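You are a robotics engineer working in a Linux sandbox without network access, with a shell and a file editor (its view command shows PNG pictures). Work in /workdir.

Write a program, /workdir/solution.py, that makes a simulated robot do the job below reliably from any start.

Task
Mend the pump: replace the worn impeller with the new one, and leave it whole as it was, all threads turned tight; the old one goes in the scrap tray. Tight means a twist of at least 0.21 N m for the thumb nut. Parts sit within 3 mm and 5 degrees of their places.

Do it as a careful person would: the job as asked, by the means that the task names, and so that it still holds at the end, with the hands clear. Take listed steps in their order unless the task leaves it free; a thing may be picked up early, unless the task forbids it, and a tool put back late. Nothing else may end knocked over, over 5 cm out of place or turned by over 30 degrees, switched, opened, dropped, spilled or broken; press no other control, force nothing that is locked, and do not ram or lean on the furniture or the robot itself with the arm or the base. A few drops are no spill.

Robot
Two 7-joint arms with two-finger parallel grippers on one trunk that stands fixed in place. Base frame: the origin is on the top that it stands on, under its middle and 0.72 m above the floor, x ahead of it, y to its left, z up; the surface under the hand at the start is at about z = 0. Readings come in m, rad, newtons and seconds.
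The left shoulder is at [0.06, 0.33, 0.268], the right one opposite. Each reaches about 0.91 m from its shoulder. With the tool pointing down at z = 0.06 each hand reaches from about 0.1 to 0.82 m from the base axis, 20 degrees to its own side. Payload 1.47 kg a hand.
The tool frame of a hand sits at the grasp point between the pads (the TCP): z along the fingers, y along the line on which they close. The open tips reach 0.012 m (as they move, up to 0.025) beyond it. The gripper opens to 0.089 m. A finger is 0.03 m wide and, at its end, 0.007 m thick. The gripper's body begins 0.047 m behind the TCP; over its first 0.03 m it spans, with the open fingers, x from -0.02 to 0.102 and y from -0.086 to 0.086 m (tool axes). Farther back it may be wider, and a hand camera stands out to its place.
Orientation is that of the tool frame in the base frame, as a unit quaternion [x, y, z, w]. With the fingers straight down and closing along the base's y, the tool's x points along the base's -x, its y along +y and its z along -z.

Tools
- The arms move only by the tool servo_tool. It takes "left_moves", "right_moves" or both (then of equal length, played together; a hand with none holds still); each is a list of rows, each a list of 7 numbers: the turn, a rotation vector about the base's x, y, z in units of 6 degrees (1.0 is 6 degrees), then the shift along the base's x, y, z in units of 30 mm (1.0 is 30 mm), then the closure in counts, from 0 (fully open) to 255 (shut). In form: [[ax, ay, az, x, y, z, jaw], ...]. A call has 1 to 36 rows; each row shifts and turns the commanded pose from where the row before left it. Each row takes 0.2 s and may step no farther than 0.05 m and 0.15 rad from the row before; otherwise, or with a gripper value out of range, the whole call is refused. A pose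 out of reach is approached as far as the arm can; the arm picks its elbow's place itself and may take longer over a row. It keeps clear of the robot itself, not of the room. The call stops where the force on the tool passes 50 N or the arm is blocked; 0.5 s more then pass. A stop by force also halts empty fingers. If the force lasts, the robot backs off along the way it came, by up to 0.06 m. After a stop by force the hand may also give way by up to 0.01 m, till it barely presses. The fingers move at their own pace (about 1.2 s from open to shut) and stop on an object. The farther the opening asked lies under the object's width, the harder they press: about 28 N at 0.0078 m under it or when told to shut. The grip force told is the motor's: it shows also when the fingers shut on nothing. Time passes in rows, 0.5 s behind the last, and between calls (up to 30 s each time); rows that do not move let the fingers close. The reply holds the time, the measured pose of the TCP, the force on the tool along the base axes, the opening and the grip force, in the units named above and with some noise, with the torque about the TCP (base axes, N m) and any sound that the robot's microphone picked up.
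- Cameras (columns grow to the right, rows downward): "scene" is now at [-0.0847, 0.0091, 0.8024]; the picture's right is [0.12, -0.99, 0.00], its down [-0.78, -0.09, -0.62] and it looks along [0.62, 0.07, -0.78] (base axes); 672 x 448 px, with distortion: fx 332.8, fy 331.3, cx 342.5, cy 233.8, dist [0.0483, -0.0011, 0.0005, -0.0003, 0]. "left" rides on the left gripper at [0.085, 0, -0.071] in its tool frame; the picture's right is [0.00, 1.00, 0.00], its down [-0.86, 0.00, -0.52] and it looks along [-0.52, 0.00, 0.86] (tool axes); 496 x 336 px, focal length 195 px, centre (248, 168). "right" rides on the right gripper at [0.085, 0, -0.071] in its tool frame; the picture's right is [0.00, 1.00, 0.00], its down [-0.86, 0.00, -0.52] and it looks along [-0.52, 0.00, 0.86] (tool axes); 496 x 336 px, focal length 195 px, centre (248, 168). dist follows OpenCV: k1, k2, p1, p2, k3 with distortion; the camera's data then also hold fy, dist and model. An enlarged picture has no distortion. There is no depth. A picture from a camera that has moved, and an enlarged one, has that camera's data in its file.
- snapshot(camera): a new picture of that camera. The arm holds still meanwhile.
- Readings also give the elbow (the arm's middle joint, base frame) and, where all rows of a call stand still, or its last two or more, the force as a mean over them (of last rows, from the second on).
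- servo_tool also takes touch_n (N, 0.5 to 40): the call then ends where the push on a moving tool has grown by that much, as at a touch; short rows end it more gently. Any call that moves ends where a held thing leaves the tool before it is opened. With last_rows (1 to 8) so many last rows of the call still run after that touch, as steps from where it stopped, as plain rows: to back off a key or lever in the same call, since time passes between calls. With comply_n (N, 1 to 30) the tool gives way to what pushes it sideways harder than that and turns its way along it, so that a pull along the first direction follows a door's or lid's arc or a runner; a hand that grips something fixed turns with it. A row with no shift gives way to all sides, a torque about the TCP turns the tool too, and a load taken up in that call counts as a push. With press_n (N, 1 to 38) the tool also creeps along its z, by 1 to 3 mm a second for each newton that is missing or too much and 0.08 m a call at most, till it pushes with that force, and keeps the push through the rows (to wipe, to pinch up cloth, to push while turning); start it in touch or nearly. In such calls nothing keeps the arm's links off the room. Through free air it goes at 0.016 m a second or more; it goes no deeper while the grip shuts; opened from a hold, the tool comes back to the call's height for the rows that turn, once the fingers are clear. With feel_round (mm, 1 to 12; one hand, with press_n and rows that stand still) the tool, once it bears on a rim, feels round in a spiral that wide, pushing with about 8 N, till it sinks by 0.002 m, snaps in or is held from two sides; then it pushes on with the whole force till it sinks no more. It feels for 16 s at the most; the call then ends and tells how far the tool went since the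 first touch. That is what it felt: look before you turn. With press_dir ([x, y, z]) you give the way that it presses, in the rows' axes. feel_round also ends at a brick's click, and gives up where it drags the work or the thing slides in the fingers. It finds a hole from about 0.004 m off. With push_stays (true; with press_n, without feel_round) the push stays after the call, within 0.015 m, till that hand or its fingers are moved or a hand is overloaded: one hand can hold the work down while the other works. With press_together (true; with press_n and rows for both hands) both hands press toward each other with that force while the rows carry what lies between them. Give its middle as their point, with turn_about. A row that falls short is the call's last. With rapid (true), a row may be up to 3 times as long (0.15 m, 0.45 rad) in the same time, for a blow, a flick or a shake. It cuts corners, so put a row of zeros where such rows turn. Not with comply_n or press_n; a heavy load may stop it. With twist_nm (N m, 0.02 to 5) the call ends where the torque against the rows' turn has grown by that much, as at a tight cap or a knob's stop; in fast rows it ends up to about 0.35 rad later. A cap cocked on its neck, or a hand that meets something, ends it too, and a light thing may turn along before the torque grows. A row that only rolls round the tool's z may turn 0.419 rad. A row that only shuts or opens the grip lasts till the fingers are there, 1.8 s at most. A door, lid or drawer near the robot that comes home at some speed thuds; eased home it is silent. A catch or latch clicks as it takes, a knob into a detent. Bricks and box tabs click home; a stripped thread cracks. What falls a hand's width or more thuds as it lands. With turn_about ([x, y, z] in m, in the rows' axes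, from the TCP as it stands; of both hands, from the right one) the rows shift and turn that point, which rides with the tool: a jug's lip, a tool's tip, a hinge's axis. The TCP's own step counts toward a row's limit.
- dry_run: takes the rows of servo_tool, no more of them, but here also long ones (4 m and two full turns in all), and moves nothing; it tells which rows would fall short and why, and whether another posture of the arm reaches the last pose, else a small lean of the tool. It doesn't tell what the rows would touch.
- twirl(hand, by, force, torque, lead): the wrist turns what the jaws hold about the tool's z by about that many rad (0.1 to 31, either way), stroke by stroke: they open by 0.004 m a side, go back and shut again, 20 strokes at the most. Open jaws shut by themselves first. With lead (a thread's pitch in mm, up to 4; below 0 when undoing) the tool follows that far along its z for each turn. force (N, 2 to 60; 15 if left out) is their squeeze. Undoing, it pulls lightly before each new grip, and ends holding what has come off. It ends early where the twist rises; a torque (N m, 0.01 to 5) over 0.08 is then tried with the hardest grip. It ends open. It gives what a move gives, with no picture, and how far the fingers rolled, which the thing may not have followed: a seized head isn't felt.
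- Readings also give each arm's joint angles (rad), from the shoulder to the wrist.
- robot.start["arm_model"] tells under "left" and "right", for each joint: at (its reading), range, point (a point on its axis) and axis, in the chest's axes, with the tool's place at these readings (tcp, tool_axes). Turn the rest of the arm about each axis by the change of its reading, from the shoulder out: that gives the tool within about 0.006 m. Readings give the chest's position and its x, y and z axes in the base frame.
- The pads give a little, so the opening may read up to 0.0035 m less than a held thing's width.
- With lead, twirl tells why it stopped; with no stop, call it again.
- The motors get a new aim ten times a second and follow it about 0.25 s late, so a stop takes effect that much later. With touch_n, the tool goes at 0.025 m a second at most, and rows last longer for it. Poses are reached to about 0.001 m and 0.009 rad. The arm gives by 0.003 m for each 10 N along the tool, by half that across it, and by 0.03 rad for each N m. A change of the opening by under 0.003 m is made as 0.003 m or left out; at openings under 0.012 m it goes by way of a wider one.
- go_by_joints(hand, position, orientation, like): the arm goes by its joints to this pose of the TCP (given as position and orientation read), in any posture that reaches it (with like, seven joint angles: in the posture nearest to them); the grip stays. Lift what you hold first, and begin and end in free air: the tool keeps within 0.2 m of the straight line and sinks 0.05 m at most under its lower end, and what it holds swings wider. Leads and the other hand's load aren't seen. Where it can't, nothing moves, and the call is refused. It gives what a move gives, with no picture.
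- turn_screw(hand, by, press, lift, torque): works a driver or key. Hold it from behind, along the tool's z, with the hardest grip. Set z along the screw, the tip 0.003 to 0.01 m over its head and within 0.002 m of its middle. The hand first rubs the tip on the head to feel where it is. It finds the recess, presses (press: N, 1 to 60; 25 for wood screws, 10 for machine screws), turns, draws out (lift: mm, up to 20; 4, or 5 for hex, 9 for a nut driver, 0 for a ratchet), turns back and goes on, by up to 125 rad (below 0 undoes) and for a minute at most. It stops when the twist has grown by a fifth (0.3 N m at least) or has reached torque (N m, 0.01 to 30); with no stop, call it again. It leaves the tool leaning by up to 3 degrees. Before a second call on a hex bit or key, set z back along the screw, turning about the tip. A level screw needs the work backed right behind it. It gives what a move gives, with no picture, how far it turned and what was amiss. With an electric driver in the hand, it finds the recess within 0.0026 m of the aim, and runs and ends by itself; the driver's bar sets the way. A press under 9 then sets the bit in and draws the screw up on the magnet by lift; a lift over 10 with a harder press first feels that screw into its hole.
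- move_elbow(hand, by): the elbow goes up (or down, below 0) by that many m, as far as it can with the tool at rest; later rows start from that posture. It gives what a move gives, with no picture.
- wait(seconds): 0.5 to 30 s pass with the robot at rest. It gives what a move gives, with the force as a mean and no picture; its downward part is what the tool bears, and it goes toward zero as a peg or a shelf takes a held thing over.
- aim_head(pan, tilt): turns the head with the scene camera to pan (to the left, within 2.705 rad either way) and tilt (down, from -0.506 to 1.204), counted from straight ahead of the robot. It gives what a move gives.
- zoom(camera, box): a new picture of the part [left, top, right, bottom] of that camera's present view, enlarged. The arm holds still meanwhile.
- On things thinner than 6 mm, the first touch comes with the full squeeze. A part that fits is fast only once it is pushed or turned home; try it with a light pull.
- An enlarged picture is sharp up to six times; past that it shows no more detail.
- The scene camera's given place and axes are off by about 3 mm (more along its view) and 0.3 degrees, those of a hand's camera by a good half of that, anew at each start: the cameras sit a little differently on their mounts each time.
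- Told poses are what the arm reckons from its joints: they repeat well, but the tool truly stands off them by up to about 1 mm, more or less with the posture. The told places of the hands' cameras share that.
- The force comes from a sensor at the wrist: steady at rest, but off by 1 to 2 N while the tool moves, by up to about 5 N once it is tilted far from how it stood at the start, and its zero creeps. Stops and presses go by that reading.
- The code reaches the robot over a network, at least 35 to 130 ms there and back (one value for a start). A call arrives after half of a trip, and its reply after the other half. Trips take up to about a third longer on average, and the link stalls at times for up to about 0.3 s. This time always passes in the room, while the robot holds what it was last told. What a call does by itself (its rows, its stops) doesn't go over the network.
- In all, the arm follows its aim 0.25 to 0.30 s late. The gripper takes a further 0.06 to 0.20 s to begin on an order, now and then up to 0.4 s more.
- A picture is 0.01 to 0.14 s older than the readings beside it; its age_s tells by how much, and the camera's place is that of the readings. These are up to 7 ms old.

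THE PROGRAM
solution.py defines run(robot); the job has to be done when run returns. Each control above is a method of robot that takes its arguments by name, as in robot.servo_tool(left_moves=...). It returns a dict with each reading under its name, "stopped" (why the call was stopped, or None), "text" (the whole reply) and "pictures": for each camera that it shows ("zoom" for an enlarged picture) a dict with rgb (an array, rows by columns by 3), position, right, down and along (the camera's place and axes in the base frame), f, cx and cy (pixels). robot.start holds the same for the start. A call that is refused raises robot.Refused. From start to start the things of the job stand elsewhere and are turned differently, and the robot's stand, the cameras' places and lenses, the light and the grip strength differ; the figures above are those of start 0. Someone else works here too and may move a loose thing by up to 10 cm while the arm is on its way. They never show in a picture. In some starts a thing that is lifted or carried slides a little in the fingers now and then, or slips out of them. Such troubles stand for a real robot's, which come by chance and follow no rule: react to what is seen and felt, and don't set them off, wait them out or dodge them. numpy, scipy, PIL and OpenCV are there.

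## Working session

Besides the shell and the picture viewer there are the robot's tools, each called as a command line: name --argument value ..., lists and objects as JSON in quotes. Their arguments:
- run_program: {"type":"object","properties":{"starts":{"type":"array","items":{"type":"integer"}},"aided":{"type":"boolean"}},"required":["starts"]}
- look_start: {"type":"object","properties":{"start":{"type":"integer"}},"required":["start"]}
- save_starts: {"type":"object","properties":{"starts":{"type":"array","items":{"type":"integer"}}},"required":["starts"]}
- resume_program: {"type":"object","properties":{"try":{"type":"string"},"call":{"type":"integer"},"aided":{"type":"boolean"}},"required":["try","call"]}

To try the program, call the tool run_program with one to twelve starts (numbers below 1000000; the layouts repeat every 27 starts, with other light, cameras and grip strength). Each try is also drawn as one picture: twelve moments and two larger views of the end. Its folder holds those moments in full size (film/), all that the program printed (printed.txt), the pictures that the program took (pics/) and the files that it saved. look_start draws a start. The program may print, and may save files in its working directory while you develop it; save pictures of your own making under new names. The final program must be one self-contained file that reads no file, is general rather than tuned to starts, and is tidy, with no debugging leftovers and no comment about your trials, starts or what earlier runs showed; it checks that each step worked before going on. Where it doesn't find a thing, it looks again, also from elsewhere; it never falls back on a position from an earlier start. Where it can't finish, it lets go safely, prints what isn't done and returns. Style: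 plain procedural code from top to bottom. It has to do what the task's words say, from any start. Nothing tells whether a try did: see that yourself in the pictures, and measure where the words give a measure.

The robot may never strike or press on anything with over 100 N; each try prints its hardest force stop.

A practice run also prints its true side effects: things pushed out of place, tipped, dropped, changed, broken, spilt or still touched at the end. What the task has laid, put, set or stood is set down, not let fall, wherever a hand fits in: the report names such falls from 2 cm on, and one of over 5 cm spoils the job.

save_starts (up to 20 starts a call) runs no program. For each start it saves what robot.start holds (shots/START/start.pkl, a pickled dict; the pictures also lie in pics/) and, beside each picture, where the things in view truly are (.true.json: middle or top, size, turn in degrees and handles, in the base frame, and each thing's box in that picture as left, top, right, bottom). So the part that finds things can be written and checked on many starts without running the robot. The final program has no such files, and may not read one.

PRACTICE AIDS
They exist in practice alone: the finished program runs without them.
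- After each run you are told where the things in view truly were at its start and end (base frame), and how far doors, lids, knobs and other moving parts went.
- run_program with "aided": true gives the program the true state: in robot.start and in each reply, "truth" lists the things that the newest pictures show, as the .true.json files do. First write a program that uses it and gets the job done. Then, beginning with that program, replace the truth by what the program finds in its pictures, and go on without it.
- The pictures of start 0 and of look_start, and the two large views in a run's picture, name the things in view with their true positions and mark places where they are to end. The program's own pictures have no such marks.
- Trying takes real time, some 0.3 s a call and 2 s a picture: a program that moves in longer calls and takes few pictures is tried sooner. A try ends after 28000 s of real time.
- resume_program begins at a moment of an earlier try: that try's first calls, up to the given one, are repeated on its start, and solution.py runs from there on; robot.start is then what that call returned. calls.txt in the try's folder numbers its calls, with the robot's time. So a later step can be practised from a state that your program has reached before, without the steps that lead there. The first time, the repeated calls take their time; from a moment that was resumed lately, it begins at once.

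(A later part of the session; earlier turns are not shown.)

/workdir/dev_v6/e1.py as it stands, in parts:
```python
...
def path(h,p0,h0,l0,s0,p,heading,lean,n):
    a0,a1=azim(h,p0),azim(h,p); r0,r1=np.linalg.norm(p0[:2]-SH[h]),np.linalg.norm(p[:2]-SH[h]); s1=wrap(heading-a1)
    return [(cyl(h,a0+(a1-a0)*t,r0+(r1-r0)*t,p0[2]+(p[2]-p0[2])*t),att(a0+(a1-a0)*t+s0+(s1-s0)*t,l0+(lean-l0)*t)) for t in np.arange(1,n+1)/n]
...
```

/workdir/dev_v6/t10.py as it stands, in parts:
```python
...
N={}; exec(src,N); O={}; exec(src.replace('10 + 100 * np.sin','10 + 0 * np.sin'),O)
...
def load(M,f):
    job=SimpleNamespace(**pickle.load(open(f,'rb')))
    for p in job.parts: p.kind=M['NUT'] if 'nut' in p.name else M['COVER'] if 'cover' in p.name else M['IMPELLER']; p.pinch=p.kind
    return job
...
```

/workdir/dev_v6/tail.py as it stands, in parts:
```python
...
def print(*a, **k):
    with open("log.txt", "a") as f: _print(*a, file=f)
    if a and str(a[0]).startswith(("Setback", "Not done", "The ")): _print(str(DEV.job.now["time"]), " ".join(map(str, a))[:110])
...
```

```bash
cd /workdir; for s in 537 564; do grep -n "set_aside pump cover" -A7 runs/052_start$s/log.txt | cut -c1-200; done; echo; grep -n "firm footing" -B6 -A3 runs/051_start429/log.txt | cut -c1-220; sed -n 205,219p runs/052_start429/calls.txt | cut -c1-300; grep -l "firm footing" runs/*/printed.txt
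```

```text
47:[ 302.7 #189] == set_aside pump cover dry runs 28
48-[ 303.6 #191]   choose_grasp ('pump cover', ('right', [0.78, 0.0]))
49-[ 309.1 #193]    elbow right [163.0, -161.0, 490.1] -> [140.9, -155.2, 495.0] 1.1s None
50-[ 310.2 #195]   look pump cover v010 at [240.6, 254.4, 72.0] moved [-0.0, -0.1] share 0.81 
51-[ 336.3 #210]    stop {'touch_n': 4}  [323.8, -175.5, 47.1] [0.2, -0.2, -0.6] 0.01 0.0377 
52-[ 339.6 #212]   let_go ('pump cover', [324.5, -175.1, 8.4])
53-[ 339.6 #212] == scrap worn impeller dry runs 31
54-[ 339.6 #214]   choose_grasp ('worn impeller', ('right', [1.57, 0.52]))
48:[ 353.8 #209] == set_aside pump cover dry runs 30
49-[ 354.9 #210]    elbow right [84.1, -158.0, 510.0] -> [108.0, -171.0, 515.0] 1.1s None
50-[ 374.3 #218]   choose_grasp ('pump cover', ('right', [0.79, 0.0]))
51-[ 380.0 #220]    elbow right [66.9, -129.9, 488.0] -> [90.1, -139.2, 493.9] 1.1s None
52-[ 381.1 #222]   look pump cover v010 at [239.7, 255.3, 72.0] moved [-0.2, -0.1] share 0.86 
53-[ 406.1 #238]    stop {'touch_n': 4}  [189.8, 51.6, 39.1] [1.0, -0.8, -0.1] 0.0 0.038 
54-[ 409.3 #240]   let_go ('pump cover', [189.3, 51.1, 0.2])
55-[ 409.3 #240] == scrap worn impeller dry runs 34

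44-[ 301.2 #191]   let_go ('thumb nut', [175.4, 49.9, -0.3])
45-[ 301.2 #191] == set_aside pump cover dry runs 28
46-[ 302.1 #193]   choose_grasp ('pump cover', ('right', [0.79, 0.0]))
47-[ 306.2 #195]    elbow right [188.0, -163.1, 479.0] -> [132.9, -151.1, 494.2] 1.3s None
48-[ 307.3 #197]   look pump cover v010 at [240.7, 255.5, 72.0] moved [-0.2, -0.1] share 0.89 err [0.7, 0.5, 0.0] true tilt 0 yaw -135.0
49-[ 329.1 #209]    stop {'touch_n': 4}  [279.3, -130.0, 56.6] [-0.2, -0.4, -1.2] -0.01 0.0381 
50:Setback: the pump cover found no firm footing
51-[ 329.1 #209]    true new impeller [0.262, 0.405, 0.02] tilt 0 [0.0, 0.04]
52-[ 329.1 #209]    true pump cover [0.278, -0.131, 0.035] tilt 1 [0.016, 0.055]
53-[ 329.1 #209]    true thumb nut [0.355, 0.169, 0.009] tilt 0 [0.0, 0.018]
205 317.9 s servo_tool
206 320.1 s servo_tool
207 320.1 s dry_run
208 321.9 s servo_tool
209 322.0 s dry_run
210 328.4 s servo_tool
211 330.8 s servo_tool
212 330.8 s dry_run
213 336.4 s servo_tool
214 336.5 s dry_run
215 339.8 s servo_tool
216 340.7 s move_elbow
217 343.3 s servo_tool
218 345.4 s servo_tool
219 346.4 s servo_tool
runs/016_start26/printed.txt
runs/016_start39/printed.txt
runs/037_start294/printed.txt
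runs/050_start429/printed.txt
runs/051_start429/printed.txt
runs/052_start429/printed.txt
```

```bash
cd /workdir; ls runs/052_start537 runs/052_start537/film | head -80; cat dev/t11.py | head -40
```

```text
runs/052_start537:
calls.txt
film
film.png
job_0.pkl
job_123.pkl
job_189.pkl
job_212.pkl
job_240.pkl
job_275.pkl
job_28.pkl
job_310.pkl
job_389.pkl
job_501.pkl
job_55.pkl
job_8.pkl
log.txt
pics
printed.txt
solution.py
v001_scene.jpg
v001_scene.pkl
v002_stand.jpg
v002_stand.pkl
v003_stand.jpg
v003_stand.pkl
v004_stand.jpg
v004_stand.pkl
v005_stand.jpg
v005_stand.pkl
v006_stand.jpg
v006_stand.pkl
v007_stand.jpg
v007_stand.pkl
v008_stand.jpg
v008_stand.pkl
v009_stand.jpg
v009_stand.pkl
v010_stand.jpg
v010_stand.pkl
v011_stand.jpg
v011_stand.pkl
v012_right.jpg
v012_right.pkl
v013_stand.jpg
v013_stand.pkl
v014_right.jpg
v014_right.pkl
v015_stand.jpg
v015_stand.pkl
v016_held.jpg
v016_held.pkl
v017_seat.jpg
v017_seat.pkl
v018_stand.jpg
v018_stand.pkl
v019_held.jpg
v019_held.pkl
v020_seat.jpg
v020_seat.pkl
v021_stand.jpg
v021_stand.pkl
v022_held.jpg
v022_held.pkl
v023_seat.jpg
v023_seat.pkl
v024_stand.jpg
v024_stand.pkl
v025_stand.jpg
v025_stand.pkl
v026_right.jpg
v026_right.pkl
v027_case.pk
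v027_lying.jpg
v027_lying.pkl
v028_lying.jpg
v028_lying.pkl
v029_stand.jpg
v029_stand.pkl
v030_held.jpg
import sys; sys.path.insert(0,'/workdir/dev')
from t10 import *
import cv2
O={}; exec(open('/workdir/dev_v6/solution_final_050.py').read(),O)
seen=set(); ims=[]
for d in sorted(glob.glob('runs/0[45][18]_start*'))[::-1]:
    fs=sorted(glob.glob(d+'/job_*.pkl'),key=lambda f:int(f.split('_')[-1][:-4]))
    lay=int(d.split('start')[1])%27
    if len(fs)<9 or lay in seen or lay not in (0,2,4,5,7,8,11,13,14,15,20,24): continue
    seen.add(lay); im=None
    for M,col in ((O,(255,128,0)),(N,(0,0,255))):
        job=next(j for j in (load(M,f) for f in fs[1:]) if j.pump_seen and not j.nuts[0].seated)
        job.nuts[0].at=job.nuts[0].seat; job.nuts[0].seated=True; job.snags=[]
        for p in job.parts: p.dead_ends=[]
        if im is None: im=cv2.resize(np.stack([job.bare*90+(job.headroom>0)*60]*3,-1).astype(np.uint8),None,fx=2,fy=2,interpolation=0)
        px=lambda p:(int((p[1]+0.85)*400),int((p[0]+0.2)*400))
        for p,r in ((job.pump.at,.053),(job.tray.at,.075),(job.new.at,.036),(M['SHOULDER']['left'],.06),(M['SHOULDER']['right'],.06)): cv2.circle(im,px(p),int(r*400),(255,255,255))
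        job.cover.grip=M['grip_for'](job.cover.kind,0.)
        for p in job.nuts+[job.cover]:
            p.grip=M['grip_for'](p.kind,0.); p.seated=False
            S=M['free_spots'](job,job.hand,p); p.at=S[0]; cv2.circle(im,px(p.at),int(min(p.kind.radius,.06)*400)+(M is O),col,2)
        if M is N:
            for k,s in enumerate(S[1:6]): cv2.putText(im,str(k+2),px(s),0,.4,(0,255,255),1)
    im=np.ascontiguousarray(im[::-1,::-1][100:480,90:600]); cv2.putText(im,f"{lay} {job.hand}",(5,20),0,.7,(0,255,0),2); ims.append(im)
cv2.imwrite('dev/v.png',cv2.resize(np.vstack([np.hstack(ims[k:k+4]) for k in (0,4,8)]),None,fx=.8,fy=.8,interpolation=cv2.INTER_AREA))
```

View /workdir/runs/052_start537/film.png

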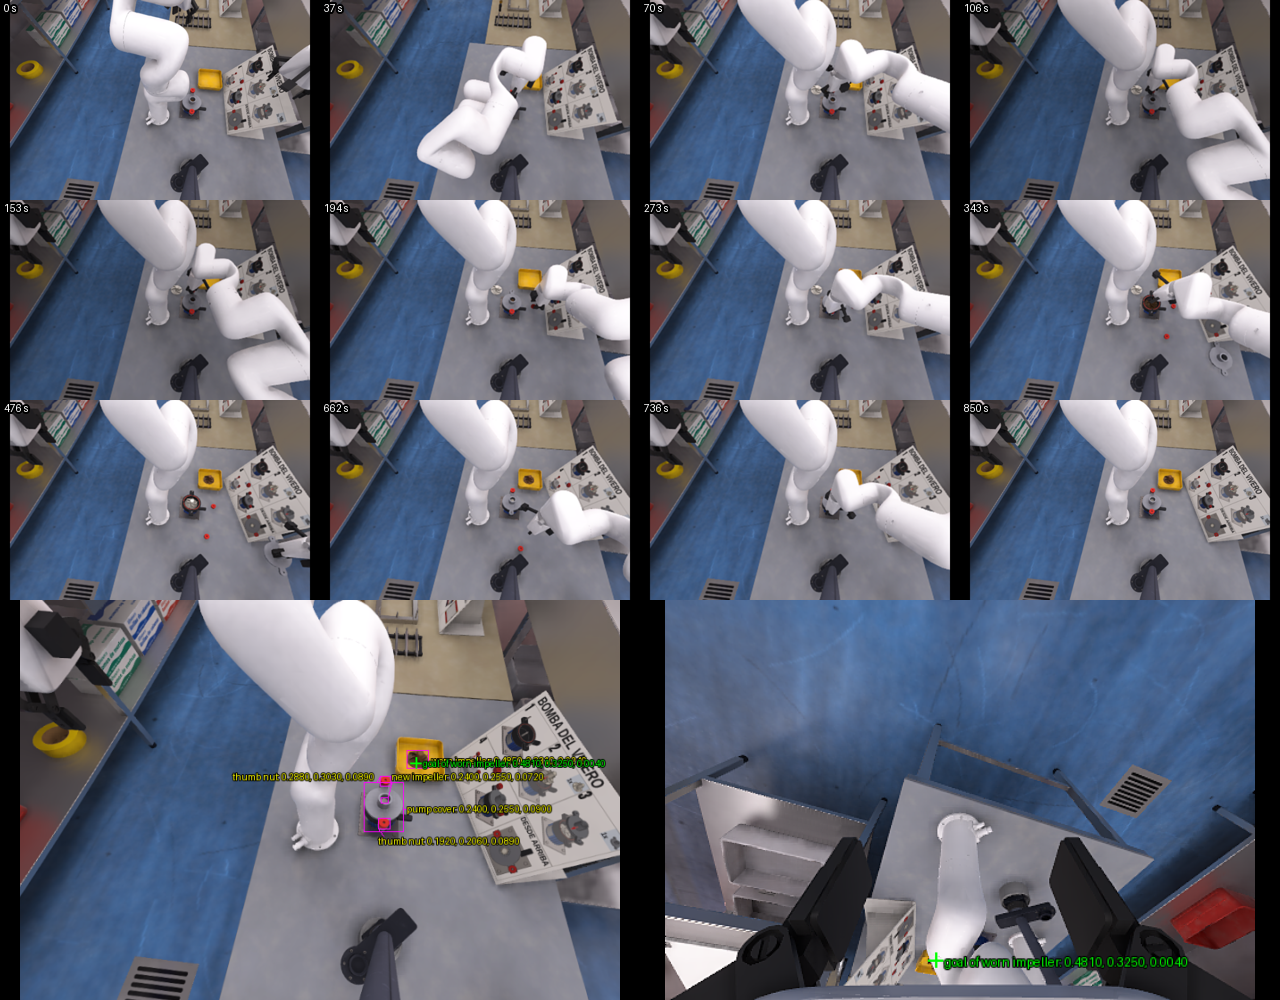

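```bash
cd /workdir; ls runs/052_start537/film runs/052_start537/pics | head -70; sed -n '/set_aside pump cover/,$p' runs/052_start537/log.txt | grep -n "pump cover" | cut -c1-200
```

```text
runs/052_start537/film:
00_0s.png
01_37s.png
02_70s.png
03_106s.png
04_153s.png
05_194s.png
06_273s.png
07_343s.png
08_476s.png
09_662s.png
10_736s.png
11_850s.png

runs/052_start537/pics:
000_left.json
000_left.png
000_right.json
000_right.png
000_scene.json
000_scene.png
010_scene.json
010_scene.png
023_zoom.json
023_zoom.png
028_zoom.json
028_zoom.png
033_zoom.json
033_zoom.png
055_zoom.json
055_zoom.png
060_zoom.json
060_zoom.png
064_zoom.json
064_zoom.png
071_zoom.json
071_zoom.png
153_zoom.json
153_zoom.png
228_zoom.json
228_zoom.png
252_zoom.json
252_zoom.png
268_right.json
268_right.png
275_zoom.json
275_zoom.png
276_right.json
276_right.png
286_zoom.json
286_zoom.png
303_zoom.json
303_zoom.png
314_zoom.json
314_zoom.png
326_zoom.json
326_zoom.png
341_zoom.json
341_zoom.png
351_zoom.json
351_zoom.png
358_zoom.json
358_zoom.png
373_zoom.json
373_zoom.png
435_zoom.json
435_zoom.png
440_zoom.json
440_zoom.png
455_zoom.json
1:[ 302.7 #189] == set_aside pump cover dry runs 28
2:[ 303.6 #191]   choose_grasp ('pump cover', ('right', [0.78, 0.0]))
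4:[ 310.2 #195]   look pump cover v010 at [240.6, 254.4, 72.0] moved [-0.0, -0.1] share 0.81 
6:[ 339.6 #212]   let_go ('pump cover', [324.5, -175.1, 8.4])
30:[ 436.9 #275] == refit pump cover dry runs 40
32:[ 450.0 #282]   choose_grasp ('pump cover', ('right', [0.79, 0.0]))
34:[ 459.0 #286]   look pump cover v018 at [325.7, -173.3, 0.0] moved [1.2, 1.7] share 0.73 
36:[ 484.2 #300]   held pump cover v019 slid [0.1, 0.5, 2.0] [ 0.  -0.1] share 0.69 
38:[ 490.0 #303]   push_on ('pump cover', 'off seat', [0.2, 0.2, 1.1], [0.4, 0.6, 0.7])
39:[ 493.4 #305]   let_go ('pump cover', [240.8, 254.7, 73.1])
```

```bash
cd /workdir; python3 -c "
import cv2, numpy as np
d='runs/052_start537/'
a=[cv2.imread(d+f) for f in ('film/07_343s.png','film/08_476s.png','v018_stand.jpg','v001_scene.jpg')]
a=[cv2.resize(x,(720,480)) for x in a]
cv2.imwrite('dev/v.png',np.vstack([np.hstack(a[:2]),np.hstack(a[2:])]))"; sed -n 203,213p runs/052_start537/calls.txt; grep -rh -A12 '"leaflet"' shots/*/pics/000_scene.true.json 2>/dev/null | head -30
```

```text
203 321.8 s servo_tool
204 323.9 s servo_tool
205 324.0 s dry_run
206 325.8 s servo_tool
207 325.8 s dry_run
208 332.2 s servo_tool
209 334.8 s servo_tool
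210 336.3 s servo_tool
211 337.5 s servo_tool
212 339.6 s servo_tool
213 339.7 s dry_run
{"time_s": 0.0, "things": [{"name": "new impeller", "centre": [0.669, 0.108, 0.02], "size": [0.072, 0.072, 0.04], "yaw": -52.0, "tilt": 0, "foot_top_z": [0.0, 0.04], "box": [333, 195, 354, 214]}, {"name": "pump cover", "centre": [0.45, 0.06, 0.09], "size": [0.162, 0.106, 0.036], "yaw": 180.0, "tilt": 0, "foot_top_z": [0.072, 0.108], "box": [332, 227, 371, 272]}, {"name": "thumb nut", "centre": [0.518, 0.06, 0.089], "size": [0.028, 0.028, 0.018], "yaw": 180.0, "tilt": 0, "foot_top_z": [0.08, 0.098], "box": [349, 218, 359, 229]}, {"name": "thumb nut", "centre": [0.382, 0.06, 0.089], "size": [0.028, 0.028, 0.018], "yaw": 180.0, "tilt": 0, "foot_top_z": [0.08, 0.098], "box": [342, 258, 354, 270]}, {"name": "worn impeller", "centre": [0.45, 0.06, 0.072], "size": [0.072, 0.072, 0.04], "yaw": 180.0, "tilt": 0, "foot_top_z": [0.052, 0.092]}, {"name": "scrap", "top": [0.67, -0.06, 0.004], "size": [0.136, 0.136], "yaw": 180.0}, {"name": "leaflet", "centre": [0.646, -0.262, 0.133], "size": [0.42, 0.193, 0.265], "yaw": 180.0, "tilt": 0, "foot_top_z": [0.0, 0.265], "box": [427, 107, 530, 282]}]}
--
{"time_s": 0.0, "things": [{"name": "new impeller", "centre": [0.393, -0.075, 0.02], "size": [0.072, 0.072, 0.04], "yaw": 152.0, "tilt": 0, "foot_top_z": [0.0, 0.04], "box": [338, 253, 361, 273]}, {"name": "pump cover", "centre": [0.45, 0.06, 0.09], "size": [0.162, 0.106, 0.036], "yaw": -180.0, "tilt": 0, "foot_top_z": [0.072, 0.108], "box": [289, 222, 323, 261]}, {"name": "thumb nut", "centre": [0.518, 0.06, 0.089], "size": [0.028, 0.028, 0.018], "yaw": -180.0, "tilt": 0, "foot_top_z": [0.08, 0.098], "box": [302, 215, 311, 224]}, {"name": "thumb nut", "centre": [0.382, 0.06, 0.089], "size": [0.028, 0.028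, 0.018], "yaw": -180.0, "tilt": 0, "foot_top_z": [0.08, 0.098], "box": [301, 249, 311, 259]}, {"name": "worn impeller", "centre": [0.45, 0.06, 0.072], "size": [0.072, 0.072, 0.04], "yaw": -180.0, "tilt": 0, "foot_top_z": [0.052, 0.092]}, {"name": "scrap", "top": [0.67, -0.06, 0.004], "size": [0.136, 0.136], "yaw": -180.0}, {"name": "leaflet", "centre": [0.604, -0.283, 0.133], "size": [0.42, 0.193, 0.265], "yaw": -176.0, "tilt": 0, "foot_top_z": [0.0, 0.265], "box": [365, 136, 458, 262]}, {"name": "scrap tray", "centre": [0.67, -0.06, 0.018], "size": [0.15, 0.15, 0.035], "yaw": -180.0, "tilt": 0, "foot_top_z": [0.0, 0.035], "box": [319, 183, 360, 218]}]}
--
{"time_s": 0.0, "things": [{"name": "new impeller", "centre": [0.752, 0.2, 0.02], "size": [0.072, 0.072, 0.04], "yaw": -113.0, "tilt": 0, "foot_top_z": [0.0, 0.04], "box": [284, 213, 295, 226]}, {"name": "pump cover", "centre": [0.55, 0.06, 0.09], "size": [0.162, 0.106, 0.036], "yaw": -180.0, "tilt": 0, "foot_top_z": [0.072, 0.108], "box": [303, 231, 338, 272]}, {"name": "thumb nut", "centre": [0.618, 0.06, 0.089], "size": [0.028, 0.028, 0.018], "yaw": -180.0, "tilt": 0, "foot_top_z": [0.08, 0.098], "box": [317, 224, 326, 233]}, {"name": "thumb nut", "centre": [0.482, 0.06, 0.089], "size": [0.028, 0.028, 0.018], "yaw": -180.0, "tilt": 0, "foot_top_z": [0.08, 0.098], "box": [314, 258, 325, 269]}, {"name": "scrap", "top": [0.77, -0.06, 0.004], "size": [0.136, 0.136], "yaw": -180.0}, {"name": "leaflet", "centre": [0.663, -0.273, 0.133], "size": [0.42, 0.193, 0.265], "yaw": 179.0, "tilt": 0, "foot_top_z": [0.0, 0.265], "box": [391, 160, 482, 291]}, {"name": "scrap tray", "centre": [0.77, -0.06, 0.018], "size": [0.15, 0.15, 0.035], "yaw": -180.0, "tilt": 0, "foot_top_z": [0.0, 0.035], "box": [337, 195, 381, 231]}]}
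--
{"time_s": 0.0, "things": [{"name": "new impeller", "centre": [0.1, 0.108, 0.02], "size": [0.072, 0.072, 0.04], "yaw": 75.0, "tilt": 0, "foot_top_z": [0.0, 0.04], "box": [314, 278, 337, 302]}, {"name": "pump cover", "centre": [0.19, 0.0, 0.09], "size": [0.162, 0.106, 0.036], "yaw": -90.0, "tilt": 0, "foot_top_z": [0.072, 0.108], "box": [340, 246, 393, 280]}, {"name": "thumb nut", "centre": [0.19, 0.068, 0.089], "size": [0.028, 0.028, 0.018], "yaw": -90.0, "tilt": 0, "foot_top_z": [0.08, 0.098], "box": [339, 251, 349, 261]}, {"name": "thumb nut", "centre": [0.19, -0.068, 0.089], "size": [0.028, 0.028, 0.018], "yaw": -90.0, "tilt": 0, "foot_top_z": [0.08, 0.098], "box": [385, 260, 395, 270]}, {"name": "worn impeller", "centre": [0.19, 0.0, 0.072], "size": [0.072, 0.072, 0.04], "yaw": -90.0, "tilt": 0, "foot_top_z": [0.052, 0.092], "box": [363, 257, 371, 263]}, {"name": "scrap", "top": [0.263, 0.18, 0.004], "size": [0.136, 0.136], "yaw": 33.0}, {"name": "leaflet", "centre": [0.496, 0.067, 0.133], "size": [0.42, 0.193, 0.265], "yaw": -90.0, "tilt": 0, "foot_top_z": [0.0, 0.265], "box": [301, 114, 443, 224]}, {"name": "scrap tray", "centre": [0.263, 0.18, 0.018], "size": [0.15, 0.15, 0.035], "yaw": 33.0, "tilt": 0, "foot_top_z": [0.0, 0.035], "box": [289, 213, 343, 265]}]}
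--
{"time_s": 0.0, "things": [{"name": "new impeller", "centre": [0.648, 0.181, 0.02], "size": [0.072, 0.072, 0.04], "yaw": -134.0, "tilt": 0, "foot_top_z": [0.0, 0.04], "box": [288, 208, 307, 223]}, {"name": "pump cover", "centre": [0.45, 0.06, 0.09], "size": [0.162, 0.106, 0.036], "yaw": 180.0, "tilt": 0, "foot_top_z": [0.072, 0.108], "box": [309, 229, 342, 268]}, {"name": "thumb nut", "centre": [0.518, 0.06, 0.089], "size": [0.028, 0.028, 0.018], "yaw": 180.0, "tilt": 0, "foot_top_z": [0.08, 0.098], "box": [321, 222, 330, 231]}, {"name": "thumb nut", "centre": [0.382, 0.06, 0.089], "size": [0.028, 0.028, 0.018], "yaw": 180.0, "tilt": 0, "foot_top_z": [0.08, 0.098], "box": [320, 256, 329, 266]}, {"name": "worn impeller", "centre": [0.45, 0.06, 0.072], "size": [0.072, 0.072, 0.04], "yaw": 180.0, "tilt": 0, "foot_top_z": [0.052, 0.092]}, {"name": "scrap", "top": [0.67, -0.06, 0.004], "size": [0.136, 0.136], "yaw": 180.0}, {"name": "leaflet", "centre": [0.626, -0.265, 0.133], "size": [0.42, 0.193, 0.265], "yaw": -179.0, "tilt": 0, "foot_top_z": [0.0, 0.265], "box": [383, 146, 468, 268]}]}
--
{"time_s": 0.0, "things": [{"name": "new impeller", "centre": [0.064, 0.126, 0.02], "size": [0.072, 0.072, 0.04], "yaw": 90.0, "tilt": 0, "foot_top_z": [0.0, 0.04], "box": [297, 266, 325, 293]}, {"name": "pump cover", "centre": [0.24, 0.05, 0.09], "size": [0.162, 0.106, 0.036], "yaw": -90.0, "tilt": 0, "foot_top_z": [0.072, 0.108], "box": [321, 196, 382, 233]}, {"name": "thumb nut", "centre": [0.24, 0.118, 0.089], "size": [0.028, 0.028, 0.018], "yaw": -90.0, "tilt": 0, "foot_top_z": [0.08, 0.098], "box": [320, 201, 331, 213]}, {"name": "thumb nut", "centre": [0.24, -0.018, 0.089], "size": [0.028, 0.028, 0.018], "yaw": -90.0, "tilt": 0, "foot_top_z": [0.08, 0.098], "box": [372, 209, 383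, 222]}, {"name": "worn impeller", "centre": [0.24, 0.05, 0.072], "size": [0.072, 0.072, 0.04], "yaw": -90.0, "tilt": 0, "foot_top_z": [0.052, 0.092], "box": [347, 208, 356, 213]}, {"name": "scrap", "top": [0.306, 0.207, 0.004], "size": [0.136, 0.136], "yaw": -92.0}, {"name": "leaflet", "centre": [0.521, 0.112, 0.133], "size": [0.42, 0.193, 0.265], "yaw": -87.0, "tilt": 0, "foot_top_z": [0.0, 0.265], "box": [264, 45, 437, 175]}, {"name": "scrap tray", "centre": [0.306, 0.207, 0.018], "size": [0.15, 0.15, 0.035], "yaw": -92.0, "tilt": 0, "foot_top_z": [0.0, 0.035], "box": [269, 166, 331, 222]}]}
--
{"time_s": 0.0, "things": [{"name": "new impeller", "centre": [0.496, -0.266, 0.02], "size": [0.072, 0.072, 0.04], "yaw": -161.0, "tilt": 0, "foot_top_z": [0.0, 0.04], "box": [302, 194, 326, 215]}, {"name": "pump cover", "centre": [0.29, -0.276, 0.09], "size": [0.162, 0.106, 0.036], "yaw": 135.0, "tilt": 0, "foot_top_z": [0.072, 0.108], "box": [331, 220, 374, 270]}, {"name": "thumb nut", "centre": [0.338, -0.324, 0.089], "size": [0.028, 0.028, 0.018], "yaw": 135.0, "tilt": 0, "foot_top_z": [0.08, 0.098], "box": [354, 211, 365, 223]}, {"name": "thumb nut", "centre": [0.242, -0.228, 0.089], "size": [0.028, 0.028, 0.018], "yaw": 135.0, "tilt": 0, "foot_top_z": [0.08, 0.098], "box": [338, 254, 351, 268]}, {"name": "worn impeller", "centre": [0.29, -0.276, 0.072], "size": [0.072, 0.072, 0.04], "yaw": 135.0, "tilt": 0, "foot_top_z": [0.052, 0.092], "box": [348, 235, 357, 240]}, {"name": "scrap", "top": [0.361, -0.516, 0.004], "size": [0.136, 0.136], "yaw": 135.0}, {"name": "scrap tray", "centre": [0.361, -0.516, 0.018], "size": [0.15, 0.15, 0.035], "yaw": 135.0, "tilt": 0, "foot_top_z": [0.0, 0.035], "box": [381, 175, 441, 226]}, {"name": "leaflet", "centre": [0.199, -0.649, 0.133],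 "size": [0.42, 0.193, 0.265], "yaw": 131.0, "tilt": 0, "foot_top_z": [0.0, 0.265], "box": [448, 182, 546, 220]}]}
--
{"time_s": 0.0, "things": [{"name": "new impeller", "centre": [0.603, -0.256, 0.02], "size": [0.072, 0.072, 0.04], "yaw": -64.0, "tilt": 0, "foot_top_z": [0.0, 0.04], "box": [219, 187, 240, 205]}, {"name": "pump cover", "centre": [0.361, -0.205, 0.09], "size": [0.162, 0.106, 0.036], "yaw": 135.0, "tilt": 0, "foot_top_z": [0.072, 0.108], "box": [239, 214, 277, 261]}, {"name": "thumb nut", "centre": [0.409, -0.253, 0.089], "size": [0.028, 0.028, 0.018], "yaw": 135.0, "tilt": 0, "foot_top_z": [0.08, 0.098], "box": [254, 208, 265, 217]}, {"name": "thumb nut", "centre": [0.313, -0.157, 0.089], "size": [0.028, 0.028, 0.018], "yaw": 135.0, "tilt": 0, "foot_top_z": [0.08, 0.098], "box": [248, 248, 260, 258]}, {"name": "worn impeller", "centre": [0.361, -0.205, 0.072], "size": [0.072, 0.072, 0.04], "yaw": 135.0, "tilt": 0, "foot_top_z": [0.052, 0.092]}, {"name": "scrap", "top": [0.431, -0.445, 0.004], "size": [0.136, 0.136], "yaw": 135.0}, {"name": "leaflet", "centre": [0.271, -0.59, 0.133], "size": [0.42, 0.193, 0.265], "yaw": 140.0, "tilt": 0, "foot_top_z": [0.0, 0.265], "box": [354, 91, 413, 241]}, {"name": "scrap tray", "centre": [0.431, -0.445, 0.018], "size": [0.15, 0.15, 0.035], "yaw": 135.0, "tilt": 0, "foot_top_z": [0.0, 0.035], "box": [280, 168, 313, 209]}]}
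--
{"time_s": 0.0, "things": [{"name": "new impeller", "centre": [0.345, 0.191, 0.02], "size": [0.072, 0.072, 0.04], "yaw": -59.0, "tilt": 0, "foot_top_z": [0.0, 0.04], "box": [289, 249, 315, 273]}, {"name": "pump cover", "centre": [0.35, 0.06, 0.09], "size": [0.162, 0.106, 0.036], "yaw": 180.0, "tilt": 0, "foot_top_z": [0.072, 0.108], "box": [329, 231, 371, 282]}, {"name": "thumb nut", "centre": [0.418, 0.06, 0.089], "size": [0.028, 0.028, 0.018], "yaw": 180.0, "tilt": 0, "foot_top_z": [0.08, 0.098], "box": [348, 221, 360, 232]}, {"name": "thumb nut", "centre": [0.282, 0.06, 0.089], "size": [0.028, 0.028, 0.018], "yaw": 180.0, "tilt": 0, "foot_top_z": [0.08, 0.098], "box": [341, 266, 352, 279]}, {"name": "worn impeller", "centre": [0.35, 0.06, 0.072], "size": [0.072, 0.072, 0.04], "yaw": 180.0, "tilt": 0, "foot_top_z": [0.052, 0.092], "box": [347, 245, 355, 250]}, {"name": "scrap", "top": [0.57, -0.06, 0.004], "size": [0.136, 0.136], "yaw": 180.0}, {"name": "leaflet", "centre": [0.571, -0.28, 0.133], "size": [0.42, 0.193, 0.265], "yaw": -175.0, "tilt": 0, "foot_top_z": [0.0, 0.265], "box": [436, 93, 566, 283]}, {"name": "scrap tray", "centre": [0.57, -0.06, 0.018], "size": [0.15, 0.15, 0.035], "yaw": 180.0, "tilt": 0, "foot_top_z": [0.0, 0.035], "box": [372, 181, 426, 231]}]}
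--
{"time_s": 0.0, "things": [{"name": "new impeller", "centre": [0.315, -0.102, 0.02], "size": [0.072, 0.072, 0.04], "yaw": 174.0, "tilt": 0, "foot_top_z": [0.0, 0.04], "box": [366, 258, 393, 283]}, {"name": "pump cover", "centre": [0.35, 0.06, 0.09], "size": [0.162, 0.106, 0.036], "yaw": 180.0, "tilt": 0, "foot_top_z": [0.072, 0.108], "box": [295, 222, 338, 275]}, {"name": "thumb nut", "centre": [0.418, 0.06, 0.089], "size": [0.028, 0.028, 0.018], "yaw": 180.0, "tilt": 0, "foot_top_z": [0.08, 0.098], "box": [312, 214, 323, 226]}, {"name": "thumb nut", "centre": [0.282, 0.06, 0.089], "size": [0.028, 0.028, 0.018], "yaw": 180.0, "tilt": 0, "foot_top_z": [0.08, 0.098], "box": [309, 259, 321, 272]}, {"name": "worn impeller", "centre": [0.35, 0.06, 0.072], "size": [0.072, 0.072, 0.04], "yaw": 180.0, "tilt": 0, "foot_top_z": [0.052, 0.092], "box": [312, 238, 321, 243]}, {"name": "scrap", "top": [0.57, -0.06, 0.004], "size": [0.136, 0.136], "yaw": 180.0}, {"name": "leaflet", "centre": [0.56, -0.288, 0.133], "size": [0.42, 0.193, 0.265], "yaw": -176.0, "tilt": 0, "foot_top_z": [0.0, 0.265], "box": [395, 91, 517, 261]}, {"name": "scrap tray", "centre": [0.57, -0.06, 0.018], "size": [0.15, 0.15, 0.035], "yaw": 180.0, "tilt": 0, "foot_top_z": [0.0, 0.035], "box": [336, 171, 388, 216]}]}
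--
{"time_s": 0.0, "things": [{"name": "new impeller", "centre": [0.637, 0.093, 0.02], "size": [0.072, 0.072, 0.04], "yaw": -25.0, "tilt": 0, "foot_top_z": [0.0, 0.04], "box": [305, 205, 328, 225]}, {"name": "pump cover", "centre": [0.45, 0.06, 0.09], "size": [0.162, 0.106, 0.036], "yaw": 180.0, "tilt": 0, "foot_top_z": [0.072, 0.108], "box": [303, 229, 343, 277]}, {"name": "thumb nut", "centre": [0.518, 0.06, 0.089], "size": [0.028, 0.028, 0.018], "yaw": 180.0, "tilt": 0, "foot_top_z": [0.08, 0.098], "box": [319, 221, 329, 231]}, {"name": "thumb nut", "centre": [0.382, 0.06, 0.089], "size": [0.028, 0.028, 0.018], "yaw": 180.0, "tilt": 0, "foot_top_z": [0.08, 0.098], "box": [315, 262, 327, 274]}, {"name": "worn impeller", "centre": [0.45, 0.06, 0.072], "size": [0.072, 0.072, 0.04], "yaw": 180.0, "tilt": 0, "foot_top_z": [0.052, 0.092], "box": [319, 243, 327, 247]}, {"name": "scrap", "top": [0.67, -0.06, 0.004], "size": [0.136, 0.136], "yaw": 180.0}, {"name": "leaflet", "centre": [0.637, -0.287, 0.133], "size": [0.42, 0.193, 0.265], "yaw": -178.0, "tilt": 0, "foot_top_z": [0.0, 0.265], "box": [400, 141, 512, 276]}]}
--
{"time_s": 0.0, "things": [{"name": "new impeller", "centre": [0.55, 0.165, 0.02], "size": [0.072, 0.072, 0.04], "yaw": -124.0, "tilt": 0, "foot_top_z": [0.0, 0.04], "box": [301, 244, 320, 260]}, {"name": "pump cover", "centre": [0.55, 0.06, 0.09], "size": [0.162, 0.106, 0.036], "yaw": -180.0, "tilt": 0, "foot_top_z": [0.072, 0.108], "box": [322, 226, 351, 260]}, {"name": "thumb nut", "centre": [0.618, 0.06, 0.089], "size": [0.028, 0.028, 0.018], "yaw": -180.0, "tilt": 0, "foot_top_z": [0.08, 0.098], "box": [334, 221, 342, 228]}, {"name": "thumb nut", "centre": [0.482, 0.06, 0.089], "size": [0.028, 0.028, 0.018], "yaw": -180.0, "tilt": 0, "foot_top_z": [0.08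, 0.098], "box": [331, 248, 339, 257]}, {"name": "scrap", "top": [0.751, 0.001, 0.004], "size": [0.136, 0.136], "yaw": 161.0}, {"name": "leaflet", "centre": [0.632, -0.218, 0.133], "size": [0.42, 0.193, 0.265], "yaw": -179.0, "tilt": 0, "foot_top_z": [0.0, 0.265], "box": [381, 177, 456, 288]}]}
--
{"time_s": 0.0, "things": [{"name": "new impeller", "centre": [0.09, 0.17, 0.02], "size": [0.072, 0.072, 0.04], "yaw": 156.0, "tilt": 0, "foot_top_z": [0.0, 0.04], "box": [276, 277, 303, 303]}, {"name": "pump cover", "centre": [0.24, 0.05, 0.09], "size": [0.162, 0.106, 0.036], "yaw": -90.0, "tilt": 0, "foot_top_z": [0.072, 0.108], "box": [311, 216, 369, 252]}, {"name": "thumb nut", "centre": [0.24, 0.118, 0.089], "size": [0.028, 0.028, 0.018], "yaw": -90.0, "tilt": 0, "foot_top_z": [0.08, 0.098], "box": [309, 222, 320, 234]}, {"name": "thumb nut", "centre": [0.24, -0.018, 0.089], "size": [0.028, 0.028, 0.018], "yaw": -90.0, "tilt": 0, "foot_top_z": [0.08, 0.098], "box": [360, 227, 371, 239]}, {"name": "worn impeller", "centre": [0.24, 0.05, 0.072], "size": [0.072, 0.072, 0.04], "yaw": -90.0, "tilt": 0, "foot_top_z": [0.052, 0.092], "box": [336, 227, 344, 233]}, {"name": "scrap", "top": [0.297, 0.228, 0.004], "size": [0.136, 0.136], "yaw": 166.0}, {"name": "leaflet", "centre": [0.553, 0.134, 0.133], "size": [0.42, 0.193, 0.265], "yaw": -100.0, "tilt": 0, "foot_top_z": [0.0, 0.265], "box": [252, 60, 406, 195]}, {"name": "scrap tray", "centre": [0.297, 0.228, 0.018], "size": [0.15, 0.15, 0.035], "yaw": 166.0, "tilt": 0, "foot_top_z": [0.0, 0.035], "box": [249, 190, 315, 249]}]}
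--
{"time_s": 0.0, "things": [{"name": "new impeller", "centre": [0.096, 0.097, 0.02], "size": [0.072, 0.072, 0.04], "yaw": -85.0, "tilt": 0, "foot_top_z": [0.0, 0.04], "box": [305, 282, 335, 312]}, {"name": "pump cover", "centre": [0.19, 0.0, 0.09], "size": [0.162, 0.106, 0.036], "yaw": -90.0, "tilt": 0, "foot_top_z": [0.072, 0.108], "box": [333, 235, 402, 278]}, {"name": "thumb nut", "centre": [0.19, 0.068, 0.089], "size": [0.028, 0.028, 0.018], "yaw": -90.0, "tilt": 0, "foot_top_z": [0.08, 0.098], "box": [332, 242, 344, 255]}, {"name": "thumb nut", "centre": [0.19, -0.068, 0.089], "size": [0.028, 0.028, 0.018], "yaw": -90.0, "tilt": 0, "foot_top_z": [0.08, 0.098], "box": [392, 251, 405, 264]}, {"name": "worn impeller", "centre": [0.19, 0.0, 0.072], "size": [0.072, 0.072, 0.04], "yaw": -90.0, "tilt": 0, "foot_top_z": [0.052, 0.092], "box": [363, 249, 373, 256]}, {"name": "scrap", "top": [0.266, 0.172, 0.004], "size": [0.136, 0.136], "yaw": -41.0}, {"name": "leaflet", "centre": [0.522, 0.169, 0.133], "size": [0.42, 0.193, 0.265], "yaw": -89.0, "tilt": 0, "foot_top_z": [0.0, 0.265], "box": [237, 59, 414, 189]}, {"name": "scrap tray", "centre": [0.266, 0.172, 0.018], "size": [0.15, 0.15, 0.035], "yaw": -41.0, "tilt": 0, "foot_top_z": [0.0, 0.035], "box": [265, 192, 342, 265]}]}
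--
{"time_s": 0.0, "things": [{"name": "new impeller", "centre": [0.431, 0.082, 0.02], "size": [0.072, 0.072, 0.04], "yaw": 108.0, "tilt": 0, "foot_top_z": [0.0, 0.04], "box": [307, 259, 329, 279]}, {"name": "pump cover", "centre": [0.55, 0.06, 0.09], "size": [0.162, 0.106, 0.036], "yaw": 180.0, "tilt": 0, "foot_top_z": [0.072, 0.108], "box": [309, 213, 341, 247]}, {"name": "thumb nut", "centre": [0.618, 0.06, 0.089], "size": [0.028, 0.028, 0.018], "yaw": 180.0, "tilt": 0, "foot_top_z": [0.08, 0.098], "box": [321, 206, 329, 214]}, {"name": "thumb nut", "centre": [0.482, 0.06, 0.089], "size": [0.028, 0.028, 0.018], "yaw": 180.0, "tilt": 0, "foot_top_z": [0.08, 0.098], "box": [320, 235, 329, 245]}, {"name": "scrap", "top": [0.77, -0.06, 0.004], "size": [0.136, 0.136], "yaw": 180.0}, {"name": "leaflet", "centre": [0.684, -0.266, 0.133], "size": [0.42, 0.193, 0.265], "yaw": 176.0, "tilt": 0, "foot_top_z": [0.0, 0.265], "box": [385, 151, 457, 259]}]}
--
```

View /workdir/dev/v.png

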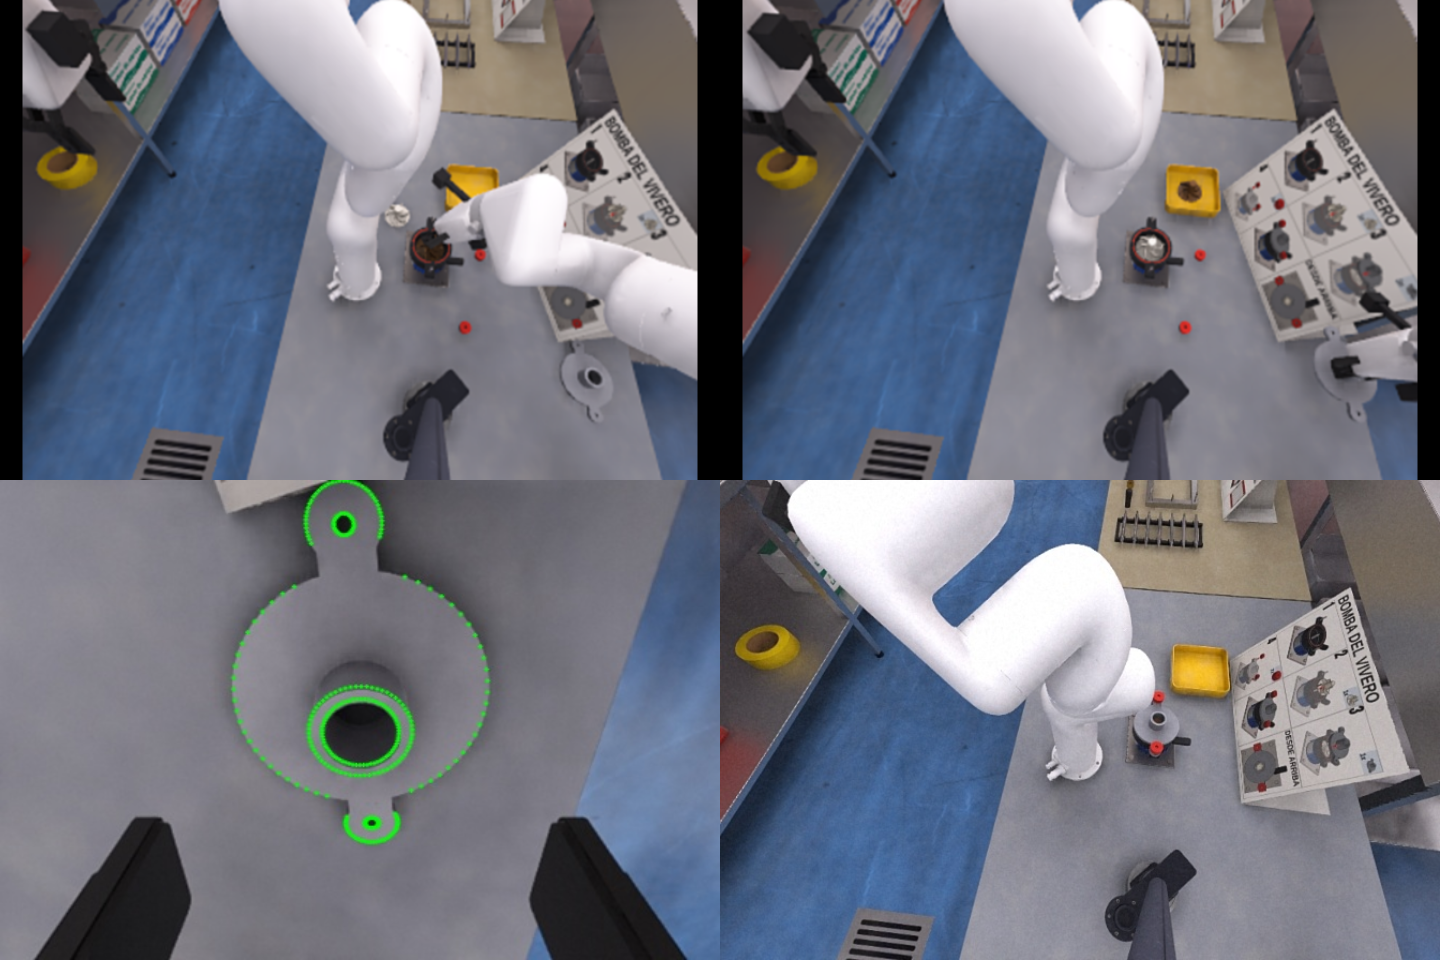

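```bash
cd /workdir; grep -n "headroom\|\.bare" dev/p[1-6]*.py; sed -n '/^def on_map/,/^def /p' dev/p4_find.py dev/p3_vision.py; sed -n '/^def map_bench/,/^def /p;/^def survey/,/^def /p' dev/p4_find.py; cat dev/t10.py
```

```text
dev/p4_find.py:60:        yellow, bare = is_yellow(view.lab), bare_bench(view, job.bare)[0]
dev/p4_find.py:107:        bare, bench = bare_bench(view, job.bare)
dev/p4_find.py:188:    job.bare = abs(apart(GRID, at) - 0.17) < 0.07
dev/p4_find.py:189:    job.bare = np.any([mapped(view, bare_bench(view, job.bare)[0]) for view in views], axis=0)
dev/p4_find.py:193:    job.headroom = CELL * ndimage.distance_transform_edt(ndimage.binary_closing(job.bare | known, iterations=3))
dev/p4_find.py:203:    bare, bench = bare_bench(view, job.bare)
dev/p4_find.py:292:    bench = ndimage.binary_dilation(job.bare | (job.headroom > 0), iterations=8)
dev/p5_plan.py:75:    off_bench = (HAND_SHAPE[:, 3] * (1 + low) + 0.02 - on_map(job.headroom, balls)).clip(0).sum(1)
dev/p5_plan.py:141:    room = np.minimum(on_map(CELL * ndimage.distance_transform_edt(job.bare), spots), on_map(job.headroom, spots))
def on_map(image, points):
    cells = np.round((points[..., :2] - GRID[0, 0, :2]) / CELL).astype(int)
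    cells = np.clip(cells, 0, np.array(image.shape) - 1)
    return image[cells[..., 0], cells[..., 1]]


def spot_tray(job, views):
def survey(job):
    """Swing the arms out of the way, and find the pump, the bare bench, the tray and the new impeller."""
    pictures = job.robot.start["pictures"]
    views = [view_of(pictures["scene"])] + [hand_view(job, hand, pictures[hand]) for hand in SIDE]
    for hand in SIDE:
        park(job, hand)
    views.append(snapshot(job, "scene"))
    at, job.cover.yaw = search(job, "pump", spot_pump, 0.45, np.array([0.4, 0.0, 0.0]), views)
    place_pump(job, SimpleNamespace(at=at, yaw=job.cover.yaw))
    job.bare = abs(apart(GRID, at) - 0.17) < 0.07
    job.bare = np.any([mapped(view, bare_bench(view, job.bare)[0]) for view in views], axis=0)
    find_tray(job, views)
    job.new.at, _ = search(job, job.new.name, lambda seen: spot_part(job, seen, job.new, at, 0.4), 0.8, at, views)
    known = (apart(GRID, at) < 0.13) | (apart(GRID, job.tray.at) < 0.125) | (apart(GRID, job.new.at) < 0.07)
    job.headroom = CELL * ndimage.distance_transform_edt(ndimage.binary_closing(job.bare | known, iterations=3))


# ---------------------------------------------------------------- finding a part that fell or was moved

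def marks(job, view, part, around):
import sys, glob, pickle
sys.path.insert(0,'/workdir'); sys.dont_write_bytecode=True
src=open('/workdir/solution.py').read().split('# ======== development')[0]
N={}; exec(src,N); O={}; exec(src.replace('10 + 100 * np.sin','10 + 0 * np.sin'),O)
import numpy as np
from types import SimpleNamespace
def load(M,f):
    job=SimpleNamespace(**pickle.load(open(f,'rb')))
    for p in job.parts: p.kind=M['NUT'] if 'nut' in p.name else M['COVER'] if 'cover' in p.name else M['IMPELLER']; p.pinch=p.kind
    return job
if __name__=='__main__':
  seen=set()
  for d in sorted(glob.glob('runs/0[23][1-9]_start*')):
    fs=sorted(glob.glob(d+'/job_*.pkl'),key=lambda f:int(f.split('_')[-1][:-4]))
    lay=int(d.split('start')[1])%27
    if len(fs)<9 or lay in seen: continue
    out=[]
    for M in (O,N):
        try: job=load(M,fs[-5]); p=job.new
        except Exception as e: break
        if p.seated: job=load(M,fs[-6]); p=job.new
        o=[(round(float((M['efforts'](job,h,p,M['grip_for'](p.kind,l),p.at,M['HEADINGS'])+3*abs(l)).min()),1),h,l) for h in M['SIDE'] for l in p.kind.leans]
        out.append(sorted(o)[:3])
    else: seen.add(lay); print(lay,*out)
  for M in (O,N):
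    job=load(M,'runs/036_start240/job_596.pkl'); p=[n for n in job.nuts if not n.seated][-1]; p.lost=True; job.snags=[]
    for h in M['SIDE']:
        o=[(round(float(c+M['efforts'](job,h,p,take,np.array([.324,.069,.014]),np.array([-1.09+side]))[0]),1),round(side,1),round(M['heading_and_lean'](take[1])[1],2),round(end,2)) for c,side,take,put,end in M['righting_grips'](p.kind,np.pi/2)]
        print(h,sorted(o)[:8])
```

```bash
cd /workdir; sed -n '/^def bare_bench/,/^def on_map/p' dev/p4_find.py dev/p3_vision.py | head -60; cat > dev/t12.py <<'E'
import sys; sys.path.insert(0,'/workdir/dev')
from t10 import *
import cv2, json, re
ims=[]
for d in sys.argv[1:]:
    fs=sorted(glob.glob(d+'/job_*.pkl'),key=lambda f:int(f.split('_')[-1][:-4]))
    job=load(N,fs[6]); 
    im=cv2.resize(np.stack([job.bare*90+(job.headroom>0)*60]*3,-1).astype(np.uint8),None,fx=3,fy=3,interpolation=0)
    px=lambda p:(int((p[1]+0.85)*600),int((p[0]+0.2)*600))
    c=np.array([.505,.085,0]); R=N['upright'](np.radians(-135))
    cv2.polylines(im,[np.array([px(c+R.apply([a*.21,b*.0965,0])) for a,b in ((1,1),(1,-1),(-1,-1),(-1,1))])],True,(0,255,0),1)
    for p in job.parts: cv2.circle(im,px(p.at),int(p.kind.radius*600),(0,0,255),1)
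    cam=job.cover.at+0.08*N['level'](0.785); cv2.circle(im,px(cam),int(.04*600),(255,128,0),1)
    print(d, job.cover.at, N['on_map'](job.headroom, cam))
    ims.append(np.ascontiguousarray(im[::-1,::-1][100:720,180:800]))
cv2.imwrite('dev/v.png',np.hstack(ims))
E
python3 dev/t12.py runs/052_start429 runs/052_start537 runs/052_start564
```

```text
def bare_bench(view, cells):
    """The pixels that show bare bench, and its colour; most of these map cells are taken to be bare."""
    smooth = cv2.GaussianBlur(view.lab, (0, 0), 1.2)
    points = GRID[cells][::7]
    pixels = project(view, points)
    x, y = pixels[in_frame(view, pixels) & ~view.hidden(points)].astype(int).T
    if len(x) < 20:
        return np.zeros(smooth.shape[:2], bool), np.median(smooth, (0, 1))
    colour = np.median(smooth[y, x], 0)
    slope = np.sqrt((np.array(np.gradient(smooth, axis=(0, 1))) ** 2).sum((0, -1)))
    alike = (np.linalg.norm(smooth[..., 1:] - colour[1:], axis=-1) < 6) & (abs(smooth[..., 0] / colour[0] - 0.95) < 0.3)
    regions, _ = ndimage.label(ndimage.binary_opening(alike & (slope < 1.1), iterations=2))
    votes = np.bincount(regions[y, x], minlength=regions.max() + 1)
    votes[0] = 0
    return (votes > 0.08 * len(x))[regions], colour


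def mapped(view, mask, height=0.0):
    """A mask of pixels, laid onto the map at this height."""
    pixels = project(view, GRID + height * UP)
    return (sample(mask.astype(np.float32), pixels) > 0.5) & in_frame(view, pixels)


def on_map(image, points):
runs/052_start429 [ 0.20525006 -0.06873963  0.        ] 0.026925824035672518
runs/052_start537 [ 0.3244808  -0.17508217  0.        ] 0.021213203435596423
runs/052_start564 [0.18928228 0.05112307 0.        ] 0.09604686356149272
```

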